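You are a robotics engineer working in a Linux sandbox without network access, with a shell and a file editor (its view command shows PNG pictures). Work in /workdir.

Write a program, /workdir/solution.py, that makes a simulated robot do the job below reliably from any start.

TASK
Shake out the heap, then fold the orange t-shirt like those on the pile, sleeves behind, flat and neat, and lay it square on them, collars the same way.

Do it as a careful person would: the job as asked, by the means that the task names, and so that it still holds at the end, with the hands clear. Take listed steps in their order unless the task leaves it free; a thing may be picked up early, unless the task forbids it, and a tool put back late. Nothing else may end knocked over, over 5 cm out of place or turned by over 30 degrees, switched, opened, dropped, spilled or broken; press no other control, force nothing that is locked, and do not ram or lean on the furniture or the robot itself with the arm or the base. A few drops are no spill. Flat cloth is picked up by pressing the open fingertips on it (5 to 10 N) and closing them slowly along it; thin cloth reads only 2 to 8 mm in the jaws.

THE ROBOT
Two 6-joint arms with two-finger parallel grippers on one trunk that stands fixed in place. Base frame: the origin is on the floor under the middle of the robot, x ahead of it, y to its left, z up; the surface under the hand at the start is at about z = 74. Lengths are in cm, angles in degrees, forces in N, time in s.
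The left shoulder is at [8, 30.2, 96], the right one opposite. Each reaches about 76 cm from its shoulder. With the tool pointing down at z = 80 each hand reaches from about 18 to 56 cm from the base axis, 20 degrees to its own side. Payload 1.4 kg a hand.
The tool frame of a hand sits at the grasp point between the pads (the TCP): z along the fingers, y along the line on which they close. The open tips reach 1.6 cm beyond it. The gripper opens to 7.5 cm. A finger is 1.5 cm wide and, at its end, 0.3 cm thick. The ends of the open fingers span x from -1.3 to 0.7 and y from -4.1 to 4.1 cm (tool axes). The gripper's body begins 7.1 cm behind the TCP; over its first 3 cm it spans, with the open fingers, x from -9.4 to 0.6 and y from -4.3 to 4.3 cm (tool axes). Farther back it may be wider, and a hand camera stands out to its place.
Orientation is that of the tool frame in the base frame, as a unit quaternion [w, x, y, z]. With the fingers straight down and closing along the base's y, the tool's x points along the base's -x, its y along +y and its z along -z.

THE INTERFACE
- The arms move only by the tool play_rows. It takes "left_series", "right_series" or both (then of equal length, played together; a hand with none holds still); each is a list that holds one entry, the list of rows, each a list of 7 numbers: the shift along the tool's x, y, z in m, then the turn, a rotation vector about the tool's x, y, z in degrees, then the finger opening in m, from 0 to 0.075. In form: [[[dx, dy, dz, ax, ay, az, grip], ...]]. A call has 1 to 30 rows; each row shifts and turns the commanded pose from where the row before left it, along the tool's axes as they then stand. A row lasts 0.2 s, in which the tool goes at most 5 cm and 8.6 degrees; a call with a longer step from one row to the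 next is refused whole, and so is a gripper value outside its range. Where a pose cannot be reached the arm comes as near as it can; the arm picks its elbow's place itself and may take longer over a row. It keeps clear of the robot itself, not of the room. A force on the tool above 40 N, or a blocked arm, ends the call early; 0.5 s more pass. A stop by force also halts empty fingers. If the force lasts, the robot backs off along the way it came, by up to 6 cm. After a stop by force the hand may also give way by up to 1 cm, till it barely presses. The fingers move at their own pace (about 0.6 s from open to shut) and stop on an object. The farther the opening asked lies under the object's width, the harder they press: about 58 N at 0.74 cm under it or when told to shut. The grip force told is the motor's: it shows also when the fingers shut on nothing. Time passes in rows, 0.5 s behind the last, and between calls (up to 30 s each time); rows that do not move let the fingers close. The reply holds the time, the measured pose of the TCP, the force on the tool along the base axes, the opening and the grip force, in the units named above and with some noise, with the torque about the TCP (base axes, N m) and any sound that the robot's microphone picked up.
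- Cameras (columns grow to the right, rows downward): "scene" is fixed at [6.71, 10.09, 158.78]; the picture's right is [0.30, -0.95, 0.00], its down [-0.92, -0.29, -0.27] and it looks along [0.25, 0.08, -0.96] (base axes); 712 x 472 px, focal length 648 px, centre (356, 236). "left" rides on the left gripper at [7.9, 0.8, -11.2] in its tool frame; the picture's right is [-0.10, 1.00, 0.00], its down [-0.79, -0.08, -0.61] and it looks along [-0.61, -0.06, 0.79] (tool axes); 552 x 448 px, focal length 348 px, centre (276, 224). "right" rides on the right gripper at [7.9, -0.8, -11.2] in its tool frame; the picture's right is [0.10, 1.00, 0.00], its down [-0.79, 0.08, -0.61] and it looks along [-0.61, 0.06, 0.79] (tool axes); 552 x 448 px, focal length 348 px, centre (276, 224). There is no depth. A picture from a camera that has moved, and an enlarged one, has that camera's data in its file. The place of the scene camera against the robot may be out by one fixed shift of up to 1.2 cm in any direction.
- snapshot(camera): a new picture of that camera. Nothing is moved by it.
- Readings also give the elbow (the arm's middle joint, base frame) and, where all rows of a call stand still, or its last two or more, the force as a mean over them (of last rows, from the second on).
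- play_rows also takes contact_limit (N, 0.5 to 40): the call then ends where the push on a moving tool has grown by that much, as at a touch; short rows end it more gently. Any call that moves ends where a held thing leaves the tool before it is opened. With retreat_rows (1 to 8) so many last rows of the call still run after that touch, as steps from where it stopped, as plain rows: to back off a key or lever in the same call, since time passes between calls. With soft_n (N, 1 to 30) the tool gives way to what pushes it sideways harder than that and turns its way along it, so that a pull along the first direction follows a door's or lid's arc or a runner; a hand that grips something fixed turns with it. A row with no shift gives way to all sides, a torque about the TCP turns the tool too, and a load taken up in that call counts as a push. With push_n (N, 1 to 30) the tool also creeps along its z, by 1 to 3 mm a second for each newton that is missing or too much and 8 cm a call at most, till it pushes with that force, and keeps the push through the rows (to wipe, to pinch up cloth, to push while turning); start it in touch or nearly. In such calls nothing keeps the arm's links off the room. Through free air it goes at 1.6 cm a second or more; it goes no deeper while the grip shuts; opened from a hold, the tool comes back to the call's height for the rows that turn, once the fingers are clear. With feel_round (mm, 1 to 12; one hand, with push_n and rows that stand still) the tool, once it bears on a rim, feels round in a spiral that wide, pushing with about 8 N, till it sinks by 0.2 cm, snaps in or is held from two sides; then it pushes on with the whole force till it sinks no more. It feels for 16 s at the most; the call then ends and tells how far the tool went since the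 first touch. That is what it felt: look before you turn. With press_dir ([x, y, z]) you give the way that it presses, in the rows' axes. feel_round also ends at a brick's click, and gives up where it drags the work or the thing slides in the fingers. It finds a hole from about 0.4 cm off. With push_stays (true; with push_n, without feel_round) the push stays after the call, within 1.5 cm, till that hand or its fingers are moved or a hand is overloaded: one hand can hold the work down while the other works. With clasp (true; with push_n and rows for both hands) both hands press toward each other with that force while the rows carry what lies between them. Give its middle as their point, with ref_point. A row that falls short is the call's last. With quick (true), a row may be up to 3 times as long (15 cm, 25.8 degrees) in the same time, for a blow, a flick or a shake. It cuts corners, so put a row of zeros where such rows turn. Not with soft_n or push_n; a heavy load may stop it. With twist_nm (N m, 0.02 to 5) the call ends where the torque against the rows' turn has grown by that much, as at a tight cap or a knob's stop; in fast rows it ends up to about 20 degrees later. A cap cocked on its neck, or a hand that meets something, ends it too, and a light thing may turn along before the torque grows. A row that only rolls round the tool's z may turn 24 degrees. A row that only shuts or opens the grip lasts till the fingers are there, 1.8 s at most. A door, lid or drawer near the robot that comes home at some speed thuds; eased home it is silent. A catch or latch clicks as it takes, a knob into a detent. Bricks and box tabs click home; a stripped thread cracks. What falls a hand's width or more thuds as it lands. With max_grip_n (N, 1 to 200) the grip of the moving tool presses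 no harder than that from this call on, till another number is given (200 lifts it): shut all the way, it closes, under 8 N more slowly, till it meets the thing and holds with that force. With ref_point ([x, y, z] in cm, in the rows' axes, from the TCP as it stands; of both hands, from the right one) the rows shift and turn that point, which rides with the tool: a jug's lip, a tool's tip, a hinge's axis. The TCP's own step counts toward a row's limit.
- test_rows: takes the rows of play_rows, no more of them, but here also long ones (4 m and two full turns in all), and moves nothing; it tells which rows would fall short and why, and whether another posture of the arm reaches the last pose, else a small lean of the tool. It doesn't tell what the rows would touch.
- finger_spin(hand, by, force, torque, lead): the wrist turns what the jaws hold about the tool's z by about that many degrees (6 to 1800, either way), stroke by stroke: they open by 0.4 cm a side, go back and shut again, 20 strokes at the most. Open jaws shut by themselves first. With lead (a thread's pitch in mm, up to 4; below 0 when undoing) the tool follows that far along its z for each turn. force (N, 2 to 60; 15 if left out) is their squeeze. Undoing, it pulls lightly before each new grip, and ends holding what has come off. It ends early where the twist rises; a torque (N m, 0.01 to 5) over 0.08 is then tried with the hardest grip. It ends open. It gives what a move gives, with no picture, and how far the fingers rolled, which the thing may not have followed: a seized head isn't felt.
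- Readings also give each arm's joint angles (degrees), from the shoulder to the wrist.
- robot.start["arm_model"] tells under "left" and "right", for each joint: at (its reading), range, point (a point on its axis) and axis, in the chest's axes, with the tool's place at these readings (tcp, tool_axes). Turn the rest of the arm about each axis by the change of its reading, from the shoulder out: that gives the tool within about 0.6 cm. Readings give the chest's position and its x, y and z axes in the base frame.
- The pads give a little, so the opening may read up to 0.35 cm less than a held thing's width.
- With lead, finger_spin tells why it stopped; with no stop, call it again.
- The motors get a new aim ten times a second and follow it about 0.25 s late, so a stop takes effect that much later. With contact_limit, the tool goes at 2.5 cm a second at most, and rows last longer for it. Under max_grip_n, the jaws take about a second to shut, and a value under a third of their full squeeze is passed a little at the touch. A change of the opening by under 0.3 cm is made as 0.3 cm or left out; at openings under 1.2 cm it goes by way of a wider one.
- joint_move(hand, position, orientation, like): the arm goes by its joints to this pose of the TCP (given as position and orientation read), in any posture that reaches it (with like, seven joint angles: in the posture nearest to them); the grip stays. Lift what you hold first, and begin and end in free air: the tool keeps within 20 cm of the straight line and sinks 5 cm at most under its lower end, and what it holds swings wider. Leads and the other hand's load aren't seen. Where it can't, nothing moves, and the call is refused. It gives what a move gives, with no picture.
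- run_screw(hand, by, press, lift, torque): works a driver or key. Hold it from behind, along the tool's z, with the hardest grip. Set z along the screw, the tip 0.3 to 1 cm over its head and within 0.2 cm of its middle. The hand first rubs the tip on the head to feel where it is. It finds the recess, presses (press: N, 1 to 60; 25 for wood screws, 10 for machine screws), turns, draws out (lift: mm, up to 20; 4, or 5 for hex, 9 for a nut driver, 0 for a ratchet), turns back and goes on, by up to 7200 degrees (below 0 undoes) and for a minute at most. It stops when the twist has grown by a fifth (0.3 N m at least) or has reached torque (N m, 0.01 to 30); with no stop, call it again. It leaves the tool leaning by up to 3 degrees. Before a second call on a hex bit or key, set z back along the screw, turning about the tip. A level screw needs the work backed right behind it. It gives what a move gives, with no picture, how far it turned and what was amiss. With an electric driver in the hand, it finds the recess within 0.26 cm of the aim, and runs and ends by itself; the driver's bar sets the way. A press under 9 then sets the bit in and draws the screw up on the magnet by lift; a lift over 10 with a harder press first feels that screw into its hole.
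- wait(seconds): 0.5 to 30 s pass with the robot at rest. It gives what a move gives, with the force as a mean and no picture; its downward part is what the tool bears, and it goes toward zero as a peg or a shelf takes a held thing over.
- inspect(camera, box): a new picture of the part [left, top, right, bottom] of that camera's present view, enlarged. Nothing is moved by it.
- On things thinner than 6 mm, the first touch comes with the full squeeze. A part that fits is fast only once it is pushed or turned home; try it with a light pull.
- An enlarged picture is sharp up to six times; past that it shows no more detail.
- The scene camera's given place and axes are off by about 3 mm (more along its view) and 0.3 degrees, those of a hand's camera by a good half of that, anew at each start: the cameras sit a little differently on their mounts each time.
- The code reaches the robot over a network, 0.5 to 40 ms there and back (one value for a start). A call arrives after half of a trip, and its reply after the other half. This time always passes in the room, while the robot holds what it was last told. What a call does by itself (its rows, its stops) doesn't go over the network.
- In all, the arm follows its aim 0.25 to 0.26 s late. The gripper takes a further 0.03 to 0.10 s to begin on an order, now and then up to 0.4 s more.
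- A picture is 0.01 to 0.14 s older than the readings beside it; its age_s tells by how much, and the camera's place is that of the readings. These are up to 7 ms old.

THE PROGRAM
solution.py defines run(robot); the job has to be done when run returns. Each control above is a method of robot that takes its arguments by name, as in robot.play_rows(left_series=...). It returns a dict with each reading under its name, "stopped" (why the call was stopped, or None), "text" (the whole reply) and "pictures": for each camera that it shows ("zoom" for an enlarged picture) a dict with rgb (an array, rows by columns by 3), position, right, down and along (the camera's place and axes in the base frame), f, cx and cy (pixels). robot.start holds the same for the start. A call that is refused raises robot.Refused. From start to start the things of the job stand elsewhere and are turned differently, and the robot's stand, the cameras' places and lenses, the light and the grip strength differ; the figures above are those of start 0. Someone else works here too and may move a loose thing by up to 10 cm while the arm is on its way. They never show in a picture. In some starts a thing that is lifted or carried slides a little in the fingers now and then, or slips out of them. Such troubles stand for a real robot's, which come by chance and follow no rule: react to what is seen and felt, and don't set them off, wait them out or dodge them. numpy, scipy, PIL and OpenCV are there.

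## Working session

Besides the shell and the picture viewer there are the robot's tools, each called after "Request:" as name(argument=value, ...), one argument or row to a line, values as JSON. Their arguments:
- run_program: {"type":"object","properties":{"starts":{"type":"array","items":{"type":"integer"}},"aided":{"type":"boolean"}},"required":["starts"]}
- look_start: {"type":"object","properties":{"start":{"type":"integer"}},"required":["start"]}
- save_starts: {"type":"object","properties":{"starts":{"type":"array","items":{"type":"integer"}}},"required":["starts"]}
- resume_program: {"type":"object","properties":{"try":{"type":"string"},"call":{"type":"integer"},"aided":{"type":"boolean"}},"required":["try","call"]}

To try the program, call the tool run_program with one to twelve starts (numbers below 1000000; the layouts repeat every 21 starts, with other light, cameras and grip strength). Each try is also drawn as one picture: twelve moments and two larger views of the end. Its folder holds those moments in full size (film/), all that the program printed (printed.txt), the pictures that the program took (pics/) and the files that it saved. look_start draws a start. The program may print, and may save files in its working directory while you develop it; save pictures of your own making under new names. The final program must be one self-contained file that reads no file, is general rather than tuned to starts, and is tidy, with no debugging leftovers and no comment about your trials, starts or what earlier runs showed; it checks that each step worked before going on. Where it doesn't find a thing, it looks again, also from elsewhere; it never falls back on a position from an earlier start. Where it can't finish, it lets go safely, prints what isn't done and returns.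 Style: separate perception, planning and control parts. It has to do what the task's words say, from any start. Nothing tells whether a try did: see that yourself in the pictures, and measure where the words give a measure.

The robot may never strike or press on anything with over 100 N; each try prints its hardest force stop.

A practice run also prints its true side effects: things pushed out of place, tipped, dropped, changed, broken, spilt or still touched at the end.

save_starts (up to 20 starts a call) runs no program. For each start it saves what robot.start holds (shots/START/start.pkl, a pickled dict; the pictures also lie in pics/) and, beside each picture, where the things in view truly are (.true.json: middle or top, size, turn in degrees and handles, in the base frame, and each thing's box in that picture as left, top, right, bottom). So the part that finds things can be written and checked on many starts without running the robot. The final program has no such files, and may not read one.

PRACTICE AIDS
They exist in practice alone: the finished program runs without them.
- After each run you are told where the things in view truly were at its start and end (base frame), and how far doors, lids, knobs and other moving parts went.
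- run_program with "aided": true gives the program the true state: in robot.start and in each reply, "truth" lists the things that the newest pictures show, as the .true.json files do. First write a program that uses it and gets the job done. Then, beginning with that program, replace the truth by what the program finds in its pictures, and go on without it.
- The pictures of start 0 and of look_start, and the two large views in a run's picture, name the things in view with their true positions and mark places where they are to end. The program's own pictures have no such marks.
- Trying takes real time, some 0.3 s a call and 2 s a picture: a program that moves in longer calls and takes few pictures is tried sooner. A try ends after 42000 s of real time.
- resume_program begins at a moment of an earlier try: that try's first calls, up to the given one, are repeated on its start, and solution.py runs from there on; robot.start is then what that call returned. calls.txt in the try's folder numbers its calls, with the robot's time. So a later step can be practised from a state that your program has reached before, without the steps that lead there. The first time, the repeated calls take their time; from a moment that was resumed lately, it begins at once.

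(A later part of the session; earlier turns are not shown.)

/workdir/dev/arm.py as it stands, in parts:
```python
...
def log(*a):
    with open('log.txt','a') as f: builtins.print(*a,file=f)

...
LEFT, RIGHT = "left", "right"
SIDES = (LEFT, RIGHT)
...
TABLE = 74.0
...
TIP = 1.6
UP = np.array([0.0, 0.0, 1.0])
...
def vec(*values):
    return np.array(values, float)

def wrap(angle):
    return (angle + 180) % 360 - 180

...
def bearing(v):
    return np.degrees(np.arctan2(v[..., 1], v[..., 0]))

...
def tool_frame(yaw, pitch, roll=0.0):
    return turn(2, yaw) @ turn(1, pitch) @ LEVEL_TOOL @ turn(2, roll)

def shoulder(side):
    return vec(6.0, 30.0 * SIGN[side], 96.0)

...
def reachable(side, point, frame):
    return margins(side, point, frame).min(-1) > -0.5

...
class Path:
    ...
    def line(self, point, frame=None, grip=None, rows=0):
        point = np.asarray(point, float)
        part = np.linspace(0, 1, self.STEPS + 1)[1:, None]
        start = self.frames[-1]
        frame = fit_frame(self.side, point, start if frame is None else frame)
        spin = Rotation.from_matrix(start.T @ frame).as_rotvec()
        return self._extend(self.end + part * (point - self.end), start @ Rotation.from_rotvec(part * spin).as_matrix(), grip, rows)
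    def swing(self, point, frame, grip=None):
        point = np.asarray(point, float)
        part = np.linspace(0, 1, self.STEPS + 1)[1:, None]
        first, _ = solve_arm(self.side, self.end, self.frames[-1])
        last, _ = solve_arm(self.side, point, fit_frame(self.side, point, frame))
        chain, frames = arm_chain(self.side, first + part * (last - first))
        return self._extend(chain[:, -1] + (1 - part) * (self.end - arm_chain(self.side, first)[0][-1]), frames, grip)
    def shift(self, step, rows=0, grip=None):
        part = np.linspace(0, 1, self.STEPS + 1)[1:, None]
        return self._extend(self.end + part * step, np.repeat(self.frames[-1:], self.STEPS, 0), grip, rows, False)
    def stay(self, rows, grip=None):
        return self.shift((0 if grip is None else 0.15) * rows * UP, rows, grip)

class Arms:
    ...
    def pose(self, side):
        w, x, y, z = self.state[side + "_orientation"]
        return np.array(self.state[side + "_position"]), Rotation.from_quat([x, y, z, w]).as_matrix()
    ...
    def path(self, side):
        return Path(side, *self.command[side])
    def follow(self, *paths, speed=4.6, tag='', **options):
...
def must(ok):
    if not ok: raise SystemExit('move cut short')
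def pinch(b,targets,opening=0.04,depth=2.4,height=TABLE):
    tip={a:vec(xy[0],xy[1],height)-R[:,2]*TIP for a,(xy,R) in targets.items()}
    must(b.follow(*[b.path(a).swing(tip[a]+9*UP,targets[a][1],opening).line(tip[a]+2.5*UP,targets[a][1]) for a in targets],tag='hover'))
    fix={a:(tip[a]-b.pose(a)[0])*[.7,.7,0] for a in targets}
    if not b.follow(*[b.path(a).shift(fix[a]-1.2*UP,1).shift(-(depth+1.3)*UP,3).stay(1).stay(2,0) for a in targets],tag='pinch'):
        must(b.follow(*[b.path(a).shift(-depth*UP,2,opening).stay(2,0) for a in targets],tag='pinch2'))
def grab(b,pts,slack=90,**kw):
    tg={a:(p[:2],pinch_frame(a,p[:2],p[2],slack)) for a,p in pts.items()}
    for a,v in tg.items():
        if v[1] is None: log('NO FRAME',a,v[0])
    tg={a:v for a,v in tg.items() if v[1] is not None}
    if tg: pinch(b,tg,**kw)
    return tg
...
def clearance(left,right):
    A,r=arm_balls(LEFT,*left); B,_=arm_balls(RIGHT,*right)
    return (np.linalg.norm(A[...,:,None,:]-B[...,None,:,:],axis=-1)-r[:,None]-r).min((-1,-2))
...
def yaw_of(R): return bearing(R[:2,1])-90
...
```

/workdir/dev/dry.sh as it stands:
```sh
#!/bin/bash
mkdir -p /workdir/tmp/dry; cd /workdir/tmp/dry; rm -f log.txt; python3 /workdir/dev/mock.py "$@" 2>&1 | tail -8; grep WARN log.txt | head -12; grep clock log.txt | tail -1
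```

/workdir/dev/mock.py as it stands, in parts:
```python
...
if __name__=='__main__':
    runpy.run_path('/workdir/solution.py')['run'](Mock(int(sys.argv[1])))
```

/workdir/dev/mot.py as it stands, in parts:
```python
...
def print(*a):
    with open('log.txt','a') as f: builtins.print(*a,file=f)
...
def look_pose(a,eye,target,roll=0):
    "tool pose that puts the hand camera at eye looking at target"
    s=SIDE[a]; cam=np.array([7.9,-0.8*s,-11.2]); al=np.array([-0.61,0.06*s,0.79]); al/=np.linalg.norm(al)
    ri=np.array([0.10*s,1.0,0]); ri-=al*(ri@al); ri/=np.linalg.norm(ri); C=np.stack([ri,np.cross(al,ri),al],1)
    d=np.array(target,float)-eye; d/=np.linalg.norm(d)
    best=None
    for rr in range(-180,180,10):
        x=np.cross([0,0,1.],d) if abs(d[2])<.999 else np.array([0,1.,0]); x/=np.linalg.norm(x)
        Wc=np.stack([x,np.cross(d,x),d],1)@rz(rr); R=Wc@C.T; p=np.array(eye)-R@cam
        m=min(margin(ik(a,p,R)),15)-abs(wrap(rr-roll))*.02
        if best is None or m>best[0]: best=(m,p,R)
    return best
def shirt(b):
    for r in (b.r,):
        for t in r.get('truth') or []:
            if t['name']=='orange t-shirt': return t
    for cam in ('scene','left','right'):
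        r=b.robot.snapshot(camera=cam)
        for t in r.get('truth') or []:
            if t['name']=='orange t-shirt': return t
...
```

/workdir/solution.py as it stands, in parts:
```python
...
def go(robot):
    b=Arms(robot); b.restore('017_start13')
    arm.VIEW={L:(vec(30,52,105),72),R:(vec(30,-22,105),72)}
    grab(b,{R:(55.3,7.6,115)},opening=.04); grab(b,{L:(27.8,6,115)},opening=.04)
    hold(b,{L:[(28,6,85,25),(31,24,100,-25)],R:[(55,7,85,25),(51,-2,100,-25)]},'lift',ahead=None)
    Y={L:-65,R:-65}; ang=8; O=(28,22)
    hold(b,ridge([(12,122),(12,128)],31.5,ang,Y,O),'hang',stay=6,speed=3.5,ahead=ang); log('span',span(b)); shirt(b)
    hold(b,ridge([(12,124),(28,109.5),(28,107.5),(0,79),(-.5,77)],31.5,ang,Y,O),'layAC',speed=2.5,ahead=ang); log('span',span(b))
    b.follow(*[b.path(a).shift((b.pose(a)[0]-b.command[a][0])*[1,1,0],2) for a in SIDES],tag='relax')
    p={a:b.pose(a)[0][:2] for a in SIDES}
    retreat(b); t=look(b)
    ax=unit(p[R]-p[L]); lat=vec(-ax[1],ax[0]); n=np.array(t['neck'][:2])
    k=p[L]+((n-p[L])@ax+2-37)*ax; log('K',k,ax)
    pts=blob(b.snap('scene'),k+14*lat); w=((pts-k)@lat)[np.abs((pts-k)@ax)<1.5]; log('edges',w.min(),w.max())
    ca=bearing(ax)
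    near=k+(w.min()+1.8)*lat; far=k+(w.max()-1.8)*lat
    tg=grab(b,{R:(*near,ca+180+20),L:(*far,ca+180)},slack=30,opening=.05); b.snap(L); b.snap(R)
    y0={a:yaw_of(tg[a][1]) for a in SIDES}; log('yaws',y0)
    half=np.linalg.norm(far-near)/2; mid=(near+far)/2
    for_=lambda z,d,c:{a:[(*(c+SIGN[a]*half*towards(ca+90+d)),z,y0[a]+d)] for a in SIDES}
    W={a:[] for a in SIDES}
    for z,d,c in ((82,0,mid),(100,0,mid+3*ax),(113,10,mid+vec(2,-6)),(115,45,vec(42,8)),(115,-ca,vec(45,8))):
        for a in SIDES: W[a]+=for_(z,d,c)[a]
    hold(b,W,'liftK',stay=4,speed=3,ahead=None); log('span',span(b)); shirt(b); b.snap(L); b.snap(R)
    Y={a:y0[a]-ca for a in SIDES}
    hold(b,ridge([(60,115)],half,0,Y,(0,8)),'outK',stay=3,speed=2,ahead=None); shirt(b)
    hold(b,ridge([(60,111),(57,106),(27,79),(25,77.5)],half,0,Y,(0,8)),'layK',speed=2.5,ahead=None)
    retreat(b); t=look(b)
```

```bash
cd /workdir && cat >> dev/arm.py <<'E'
def pinch_options(side,spot,closing,slack=90,height=TABLE,yaws=None):
    heading=bearing(np.asarray(spot)[:2]-shoulder(side)[:2])
    yaw,pitch=(g.ravel() for g in np.meshgrid(heading+np.arange(-115,116,10),np.arange(45,121,7.5)))
    twist=np.abs(wrap(2*(yaw-closing-90))/2)
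    frames=tool_frame(yaw,pitch); points=vec(spot[0],spot[1],height)-frames[:,:,2]*TIP
    good=reachable(side,points-UP,frames)&reachable(side,points+5*UP,frames)&(twist<=slack+5)
    cost=twist+.6*np.abs(pitch-90)+.1*np.abs(wrap(yaw-heading))
    if yaws is not None: cost+=np.maximum(0,np.abs(wrap(yaw-yaws[0]))-yaws[1])
    k=np.flatnonzero(good); k=k[np.argsort(cost[k])][:90]
    return points[k],frames[k],cost[k]
def pinch_pair(pts,slack=90,yaws={}):
    o={a:pinch_options(a,pts[a][:2],pts[a][2],slack,yaws=yaws.get(a)) for a in SIDES}
    gap=np.min([clearance((o[LEFT][0][:,None]+h*UP,o[LEFT][1][:,None]),(o[RIGHT][0][None]+h*UP,o[RIGHT][1][None])) for h in (0,9)],0)
    cost=o[LEFT][2][:,None]+o[RIGHT][2][None]+30*np.maximum(0,3.5-gap)
    i,j=np.unravel_index(cost.argmin(),cost.shape); log('pair',gap[i,j].round(1),cost[i,j].round(),[(yaw_of(F).round(),np.degrees(np.arccos(-F[2,2])).round()) for F in (o[LEFT][1][i],o[RIGHT][1][j])])
    return {LEFT:(pts[LEFT][:2],o[LEFT][1][i]),RIGHT:(pts[RIGHT][:2],o[RIGHT][1][j])}
E
python3 - <<'E'
import sys; sys.path.insert(0,'/workdir/dev')
import arm
from arm import *
arm.log=print
L,R=SIDES
t=time.time()
pinch_pair({L:(28,6,90),R:(55.3,7.6,90)}); print(time.time()-t)
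for l,r,c in (((52,26),(29,22.6),98),((55,24),(31,15.5),110),((55,20),(30,16),100),((53,18),(28,18),90)):
    pinch_pair({L:(*l,c),R:(*r,c)},yaws={L:(-45,90),R:(-45,90)})
    pinch_pair({L:(*l,c+90),R:(*r,c+90)},yaws={L:(-45,90),R:(-45,90)})
E
```

```text
pair 3.5 75.0 [(np.float64(-162.0), np.float64(0.0)), (np.float64(22.0), np.float64(38.0))]
0.02988409996032715
pair 3.5 96.0 [(np.float64(10.0), np.float64(30.0)), (np.float64(51.0), np.float64(38.0))]
pair 4.8 72.0 [(np.float64(-80.0), np.float64(0.0)), (np.float64(-49.0), np.float64(30.0))]
pair 3.7 41.0 [(np.float64(18.0), np.float64(23.0)), (np.float64(26.0), np.float64(23.0))]
pair 4.2 45.0 [(np.float64(-72.0), np.float64(8.0)), (np.float64(-54.0), np.float64(8.0))]
pair 3.6 81.0 [(np.float64(3.0), np.float64(23.0)), (np.float64(47.0), np.float64(30.0))]
pair 4.0 62.0 [(np.float64(-77.0), np.float64(15.0)), (np.float64(-53.0), np.float64(8.0))]
pair 3.4 95.0 [(np.float64(-9.0), np.float64(23.0)), (np.float64(-50.0), np.float64(15.0))]
pair 4.7 83.0 [(np.float64(-89.0), np.float64(8.0)), (np.float64(-50.0), np.float64(30.0))]
```

```bash
cd /workdir && python3 - <<'E'
s=open('/workdir/solution.py').read()
s=s.replace("grab(b,{R:(55.3,7.6,115)},opening=.04); grab(b,{L:(27.8,6,115)},opening=.04)","pinch(b,pinch_pair({R:(55.3,7.6,115),L:(27.8,6,115)},yaws={L:(0,45),R:(0,45)}),opening=.04)")
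s=s.replace("ang=8; O=(28,22)","ang=10; O=(31,19)")
s=s.replace("near=k+(w.min()+1.8)*lat; far=k+(w.max()-1.8)*lat","near=k+(w.min()+1.2)*lat; far=k+(w.max()-1.2)*lat")
s=s.replace("tg=grab(b,{R:(*near,ca+180+20),L:(*far,ca+180)},slack=30,opening=.05)","tg=pinch_pair({R:(*near,ca+90),L:(*far,ca+90)},yaws={L:(-45,90),R:(-45,90)}); pinch(b,tg,opening=.045)")
s=s.replace("(100,0,mid+3*ax),(113,10,mid+vec(2,-6))","(100,15,mid+5*ax),(113,30,mid+vec(0,-10))").replace("(115,45,","(115,55,")
open('/workdir/solution.py','w').write(s)
E
PIC=runs/017_start13/pics/047_scene.png TRUTH="dict(own_corners=[[25,53,74],[55,53,74],[45,50,74],[45,-10,74]],neck=[52,-11,74])" dev/dry.sh 13 2>&1 | tail -30 | cut -c1-200; grep -E "^(K|edges|yaws|pair)" tmp/dry/log.txt
```

```text
WARN clearance hover -0.1
WARN clearance liftK 1.6
[retreat] real 0 clock 46.7 | l [ 30.  52. 105.] e[0. 0. 0.] 0d F[-0.2, 0.7, 0.5] gap 7.5 | r [ 30. -22. 105.] e[0. 0. 0.] 0d F[-0.1, 0.0, 0.4] gap 7.5
pair 3.9 66.0 [(np.float64(37.0), np.float64(8.0)), (np.float64(42.0), np.float64(38.0))]
K [30.19343954 20.69484645] [ 0.17364818 -0.98480775]
edges -2.990239179959461 23.917123730859924
pair 3.7 65.0 [(np.float64(-82.0), np.float64(0.0)), (np.float64(-49.0), np.float64(23.0))]
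yaws {'left': np.float64(-81.56668219226052), 'right': np.float64(-48.99810879951047)}
```

```bash
cd /workdir && python3 - <<'E'
s=open('/workdir/dev/arm.py').read()
s=s.replace("""    must(b.follow(*[b.path(a).swing(tip[a]+9*UP,targets[a][1],opening).line(tip[a]+2.5*UP,targets[a][1]) for a in targets],tag='hover'))
""","""    best=None
    for late in ((None,LEFT,RIGHT) if len(targets)>1 else (None,)):
        ps={}
        for a in targets:
            P=b.path(a)
            if late==a: P.stay(0)
            P.swing(tip[a]+9*UP,targets[a][1],opening)
            if late not in (None,a): P.stay(0)
            ps[a]=P.line(tip[a]+2.5*UP,targets[a][1])
        gap=clearance(*[(ps[a].points,ps[a].frames) for a in SIDES]).min() if len(ps)>1 else 9
        if best is None or gap>best[0]: best=(gap,ps)
        if gap>2.5: break
    must(b.follow(*best[1].values(),tag='hover'))
""")
open('/workdir/dev/arm.py','w').write(s)
E
PIC=runs/017_start13/pics/047_scene.png TRUTH="dict(own_corners=[[25,53,74],[55,53,74],[45,50,74],[45,-10,74]],neck=[52,-11,74])" dev/dry.sh 13 2>&1 | tail -30 | cut -c1-200
```

```text
WARN clearance liftK 1.6
[retreat] real 0 clock 49.8 | l [ 30.  52. 105.] e[0. 0. 0.] 0d F[-0.2, 0.7, 0.5] gap 7.5 | r [ 30. -22. 105.] e[0. 0. 0.] 0d F[-0.1, 0.0, 0.4] gap 7.5
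```

Request:
resume_program(
  try="017_start13",
  call=25,
  aided=true,
)

```text
start 13: the program ran to its end; ended at 49 s after 3 calls; force stops 0; side effects: promo tee is still touched; picture: runs/021_start13/film.png
truly, at the start (base frame, cm): orange t-shirt middle [31.6, 22.6, 78.6], its own corners (two of the hem, then the upper outer ends) [[21.8, 26.9, 74.2], [25.0, 25.0, 74.1], [22.0, 18.7, 77.0], [22.1, 20.0, 74.4]], the middle of its top edge [37.4, 20.5, 81.9], 12% lying open; folded orange t-shirt middle [43.3, -32.0, 77.9], turned -79.0 degrees; folded orange t-shirt middle [42.6, -31.5, 76.0], turned -82.0 degrees; shirt board middle [43.1, -31.8, 74.5], turned -81.0 degrees
truly, at the end (base frame, cm): orange t-shirt middle [38.2, 20.6, 75.3], its own corners (two of the hem, then the upper outer ends) [[21.2, 39.2, 76.1], [26.0, 3.3, 78.2], [43.2, 0.2, 74.2], [48.6, 43.7, 74.1]], the middle of its top edge [57.2, 20.0, 75.4], 48% lying open; folded orange t-shirt middle [43.3, -32.0, 77.9], turned -79.0 degrees; folded orange t-shirt middle [42.6, -31.5, 76.0], turned -82.0 degrees; shirt board middle [43.1, -31.8, 74.5], turned -81.0 degrees
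```

```bash
cd /workdir && cat runs/021_start13/log.txt | cut -c1-300
```

```text
restore 41.1 41.1
pair 3.9 66.0 [(np.float64(37.0), np.float64(8.0)), (np.float64(42.0), np.float64(38.0))]
[hover] real 4 clock 44.5 | l [27.3  6.1 79. ] e[-0.3  0.2  1. ] 2d F[0.4, 0.2, 0.6] gap 3.97 | r [54.6  6.7 79.8] e[ 0.  -0.3  2. ] 2d F[0.6, 1.2, 2.2] gap 3.97
    T [[23.1, 39.7, 77.6], [27.3, -2.1, 74.3], [43.1, 0.2, 74.1], [48.7, 43.7, 74.1]] neck [56.7, 19.5, 75.2] open 0.47
[pinch] real 31 clock 47.0 | l [28.3  5.  75.9] e[ 0.4 -0.7  2.4] 2d F[-2.3, 2.8, 13.3] gap 0.32 | r [55.6  8.3 76.9] e[1.1 1.1 3.8] 4d F[-5.0, -4.0, 4.6] gap 0.13
    T [[21.2, 39.2, 76.0], [26.7, -1.8, 75.6], [43.2, 0.2, 74.3], [48.6, 43.7, 74.1]] neck [57.2, 20.0, 75.5] open 0.47
[lift] real 24 clock 49.2 | l [28.4  7.7 85.8] e[ -2.6 -16.3 -14.2] 47d F[0.7, -1.0, 1.0] gap 0.3 | r [54.6  6.9 86.1] e[  3.6   8.9 -13.9] 46d F[-1.2, -0.1, 0.5] gap 0.0
    ! stopped in row 4 (right hand): the held thing left the tool; the commanded pose is now the measured one
    T [[21.2, 39.2, 76.1], [26.0, 3.3, 78.2], [43.2, 0.2, 74.2], [48.6, 43.7, 74.1]] neck [57.2, 20.0, 75.4] open 0.48
ABORT move cut short
```

```bash
cd /workdir
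python3 - <<'E'
s=open('/workdir/dev/arm.py').read()
s=s.replace("""    if not b.follow(*[b.path(a).shift(fix[a]-1.2*UP,1).shift(-(depth+1.3)*UP,3).stay(1).stay(2,0) for a in targets],tag='pinch'):""",
"""    deep={a:np.interp(np.linalg.norm((tip[a]-shoulder(a))[:2]),[25,45,55,63],[2,2.7,3.6,5])+.7*max(0,b.pose(a)[0][2]-b.command[a][0][2]) for a in targets}
    if not b.follow(*[b.path(a).shift(fix[a]-1.2*UP,1).shift(-(deep[a]+1.3)*UP,4).stay(1).stay(3,0) for a in targets],tag='pinch'):""")
open('/workdir/dev/arm.py','w').write(s)
E
PIC=runs/017_start13/pics/047_scene.png TRUTH="dict(own_corners=[[25,53,74],[55,53,74],[45,50,74],[45,-10,74]],neck=[52,-11,74])" dev/dry.sh 13 2>&1 | tail -30 | cut -c1-200
```

```text
WARN clearance liftK 1.3
[retreat] real 0 clock 50.6 | l [ 30.  52. 105.] e[0. 0. 0.] 0d F[-0.2, 0.7, 0.5] gap 7.5 | r [ 30. -22. 105.] e[0. 0. 0.] 0d F[-0.1, 0.0, 0.4] gap 7.5
```

Request:
resume_program(
  try="017_start13",
  call=25,
  aided=true,
)

```text
start 13: the program crashed; ended at 65 s after 12 calls; force stops 0; side effects: none; picture: runs/022_start13/film.png
truly, at the start (base frame, cm): orange t-shirt middle [31.6, 22.6, 78.6], its own corners (two of the hem, then the upper outer ends) [[21.8, 26.9, 74.2], [25.0, 25.0, 74.1], [22.0, 18.7, 77.0], [22.1, 20.0, 74.4]], the middle of its top edge [37.4, 20.5, 81.9], 12% lying open; folded orange t-shirt middle [43.3, -32.0, 77.9], turned -79.0 degrees; folded orange t-shirt middle [42.6, -31.5, 76.0], turned -82.0 degrees; shirt board middle [43.1, -31.8, 74.5], turned -81.0 degrees
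truly, at the end (base frame, cm): orange t-shirt middle [41.6, 47.0, 75.5], its own corners (two of the hem, then the upper outer ends) [[39.5, 62.1, 64.4], [28.7, 56.2, 74.3], [36.8, 37.7, 74.1], [50.0, 45.8, 74.1]], the middle of its top edge [47.3, 22.0, 74.3], 30% lying open; folded orange t-shirt middle [43.3, -32.0, 77.9], turned -79.0 degrees; folded orange t-shirt middle [42.6, -31.5, 76.0], turned -82.0 degrees; shirt board middle [43.1, -31.8, 74.5], turned -81.0 degrees
Traceback (most recent call last):
  File "solution.py", line 6, in run
    try: go(robot)
         ~~^^^^^^^
  File "solution.py", line 24, in go
    tg=pinch_pair({R:(*near,ca+90),L:(*far,ca+90)},yaws={L:(-45,90),R:(-45,90)}); pinch(b,tg,opening=.045); b.snap(L); b.snap(R)
  File "/workdir/dev/arm.py", line 364, in pinch_pair
    i,j=np.unravel_index(cost.argmin(),cost.shape); log('pair',gap[i,j].round(1),cost[i,j].round(),[(yaw_of(F).round(),np.degrees(np.arccos(-F[2,2])).round()) for F in (o[LEFT][1][i],o[RIGHT][1][j])])
                         ~~~~~~~~~~~^^
ValueError: attempt to get argmin of an empty sequence
```

```bash
cd /workdir && ls && ls runs | tail -30 && cat runs/022_start13/log.txt | tail -60 && cat solution.py
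```

```text
dev
pics
runs
shots
solution.py
start0
tmp
007_start14
007_start16
007_start2
007_start3
007_start5
007_start6
007_start7
007_start8
007_start9
008_start13
009_start0
009_start14
009_start8
010_start13
011_start13
012_start13
013_start13
014_start13
015_start13
016_start13
017_start13
018_start13
019_start13
019_start2
019_start3
019_start5
019_start6
020_start13
021_start13
022_start13
restore 41.1 41.1
pair 3.9 66.0 [(np.float64(37.0), np.float64(8.0)), (np.float64(42.0), np.float64(38.0))]
[hover] real 4 clock 44.5 | l [27.3  6.1 79. ] e[-0.3  0.2  1. ] 2d F[0.4, 0.2, 0.6] gap 3.97 | r [54.6  6.7 79.8] e[ 0.  -0.3  2. ] 2d F[0.6, 1.2, 2.2] gap 3.97
    T [[23.1, 39.7, 77.6], [27.3, -2.1, 74.3], [43.1, 0.2, 74.1], [48.7, 43.7, 74.1]] neck [56.7, 19.5, 75.2] open 0.47
[pinch] real 27 clock 46.8 | l [28.4  4.9 75.8] e[ 0.5 -0.9  2.7] 2d F[-3.1, 3.6, 15.8] gap 0.36 | r [57.2 10.2 76.8] e[2.7 3.1 7.1] 10d F[-2.0, -1.3, 9.3] gap 0.0
    T [[21.2, 39.1, 76.0], [27.3, -2.2, 75.1], [43.8, 1.0, 74.5], [48.5, 43.7, 74.1]] neck [57.2, 21.1, 74.5] open 0.47
[lift] real 28 clock 49.6 | l [31.1 23.8 99.4] e[ 0.1 -0.2 -0.6] 3d F[-0.3, -1.9, -1.7] gap 0.32 | r [51.1 -1.9 99.7] e[ 0.1  0.1 -0.3] 1d F[-2.0, -0.2, -2.1] gap 0.0
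    T [[21.2, 39.1, 76.1], [27.9, 25.5, 91.5], [43.6, 0.9, 74.2], [48.5, 43.7, 74.1]] neck [57.2, 20.8, 74.8] open 0.46
[hang] real 34 clock 53.9 | l [ 37.   52.2 126.4] e[-0.3  0.1 -1.6] 4d F[1.3, -1.1, -0.3] gap 0.3 | r [ 47.7 -10.2 127.8] e[-0.6 -0.3 -0.2] 1d F[0.4, 0.5, -1.2] gap 0.0
    T [[34.6, 56.8, 88.2], [34.9, 56.2, 119.1], [37.0, 37.8, 74.5], [49.9, 45.8, 74.1]] neck [47.4, 21.9, 74.2] open 0.25
span 63.31713354219378
    TT {'own_corners': [[34.6, 56.8, 88.2], [34.9, 56.2, 119.1], [37.0, 37.8, 74.5], [49.9, 45.8, 74.1]], 'neck': [47.4, 21.9, 74.2], 'corners': [[39.3, 20.1, 74.2], [57.6, 37.5, 74.4], [43.2, 62.9, 88.6], [26.9, 36.5, 74.1]], 'top_z': 126.8, 'lies_open': 0.25}
[layAC] real 55 clock 60.0 | l [24.7 49.1 77.5] e[-0.3 -0.8  0.5] 2d F[0.3, -0.7, 1.8] gap 0.29 | r [ 35.6 -11.7  78.3] e[-0.4  0.4  1.3] 1d F[0.1, -1.0, 1.3] gap 0.0
    T [[39.6, 62.2, 64.5], [28.0, 55.9, 75.4], [36.8, 37.7, 74.1], [50.0, 45.8, 74.1]] neck [47.3, 22.0, 74.3] open 0.3
span 61.787281053627865
[relax] real 10 clock 61.0 | l [24.6 48.9 77.2] e[-0.1 -0.2  0.2] 1d F[1.4, 0.6, 0.1] gap 0.29 | r [ 35.8 -11.2  78.3] e[0.2 0.5 1.3] 2d F[1.1, -0.2, 1.7] gap 0.0
    T [[39.7, 62.2, 64.5], [27.9, 55.9, 75.4], [36.8, 37.7, 74.1], [50.0, 45.8, 74.1]] neck [47.3, 22.0, 74.3] open 0.3
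[retreat] real 23 clock 64.7 | l [ 29.8  52.1 105.2] e[-0.2  0.1  0.2] 2d F[-2.5, -4.2, -3.1] gap 7.5 | r [ 29.5 -21.3 104.8] e[-0.5  0.7 -0.2] 3d F[-0.9, 0.9, -2.8] gap 7.49
    T [[39.5, 62.1, 64.4], [28.7, 56.2, 74.3], [36.8, 37.7, 74.1], [50.0, 45.8, 74.1]] neck [47.3, 22.0, 74.3] open 0.3
    TT {'own_corners': [[39.5, 62.1, 64.4], [28.7, 56.2, 74.3], [36.8, 37.7, 74.1], [50.0, 45.8, 74.1]], 'neck': [47.3, 22.0, 74.3], 'corners': [[39.3, 20.2, 74.2], [55.3, 24.3, 74.2], [40.9, 66.4, 72.8], [23.6, 51.9, 75.5]], 'top_z': 81.4, 'lies_open': 0.3}
K [23.80967083 53.21594655] [ 0.18370577 -0.98298128]
edges 0.20945893091747203 27.131065167219734
import sys; sys.path.insert(0,'/workdir/dev')
from arm import *
import arm
L,R=LEFT,RIGHT
def run(robot):
    try: go(robot)
    except SystemExit as e: log('ABORT',e)
def go(robot):
    b=Arms(robot); b.restore('017_start13')
    arm.VIEW={L:(vec(30,52,105),72),R:(vec(30,-22,105),72)}
    pinch(b,pinch_pair({R:(55.3,7.6,115),L:(27.8,6,115)},yaws={L:(0,45),R:(0,45)}),opening=.04)
    hold(b,{L:[(28,6,85,25),(31,24,100,-25)],R:[(55,7,85,25),(51,-2,100,-25)]},'lift',ahead=None)
    Y={L:-65,R:-65}; ang=10; O=(31,19)
    hold(b,ridge([(12,122),(12,128)],31.5,ang,Y,O),'hang',stay=6,speed=3.5,ahead=ang); log('span',span(b)); shirt(b)
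    hold(b,ridge([(12,124),(28,109.5),(28,107.5),(0,79),(-.5,77)],31.5,ang,Y,O),'layAC',speed=2.5,ahead=ang); log('span',span(b))
    b.follow(*[b.path(a).shift((b.pose(a)[0]-b.command[a][0])*[1,1,0],2) for a in SIDES],tag='relax')
    p={a:b.pose(a)[0][:2] for a in SIDES}
    retreat(b); t=look(b)
    ax=unit(p[R]-p[L]); lat=vec(-ax[1],ax[0]); n=np.array(t['neck'][:2])
    k=p[L]+((n-p[L])@ax+2-37)*ax; log('K',k,ax)
    pts=blob(b.snap('scene'),k+14*lat); w=((pts-k)@lat)[np.abs((pts-k)@ax)<1.5]; log('edges',w.min(),w.max())
    ca=bearing(ax)
    near=k+(w.min()+1.2)*lat; far=k+(w.max()-1.2)*lat
    tg=pinch_pair({R:(*near,ca+90),L:(*far,ca+90)},yaws={L:(-45,90),R:(-45,90)}); pinch(b,tg,opening=.045); b.snap(L); b.snap(R)
    y0={a:yaw_of(tg[a][1]) for a in SIDES}; log('yaws',y0)
    half=np.linalg.norm(far-near)/2; mid=(near+far)/2
    for_=lambda z,d,c:{a:[(*(c+SIGN[a]*half*towards(ca+90+d)),z,y0[a]+d)] for a in SIDES}
    W={a:[] for a in SIDES}
    for z,d,c in ((82,0,mid),(100,15,mid+5*ax),(113,30,mid+vec(0,-10)),(115,55,vec(42,8)),(115,-ca,vec(45,8))):
        for a in SIDES: W[a]+=for_(z,d,c)[a]
    hold(b,W,'liftK',stay=4,speed=3,ahead=None); log('span',span(b)); shirt(b); b.snap(L); b.snap(R)
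    Y={a:y0[a]-ca for a in SIDES}
    hold(b,ridge([(60,115)],half,0,Y,(0,8)),'outK',stay=3,speed=2,ahead=None); shirt(b)
    hold(b,ridge([(60,111),(57,106),(27,79),(25,77.5)],half,0,Y,(0,8)),'layK',speed=2.5,ahead=None)
    retreat(b); t=look(b)
```

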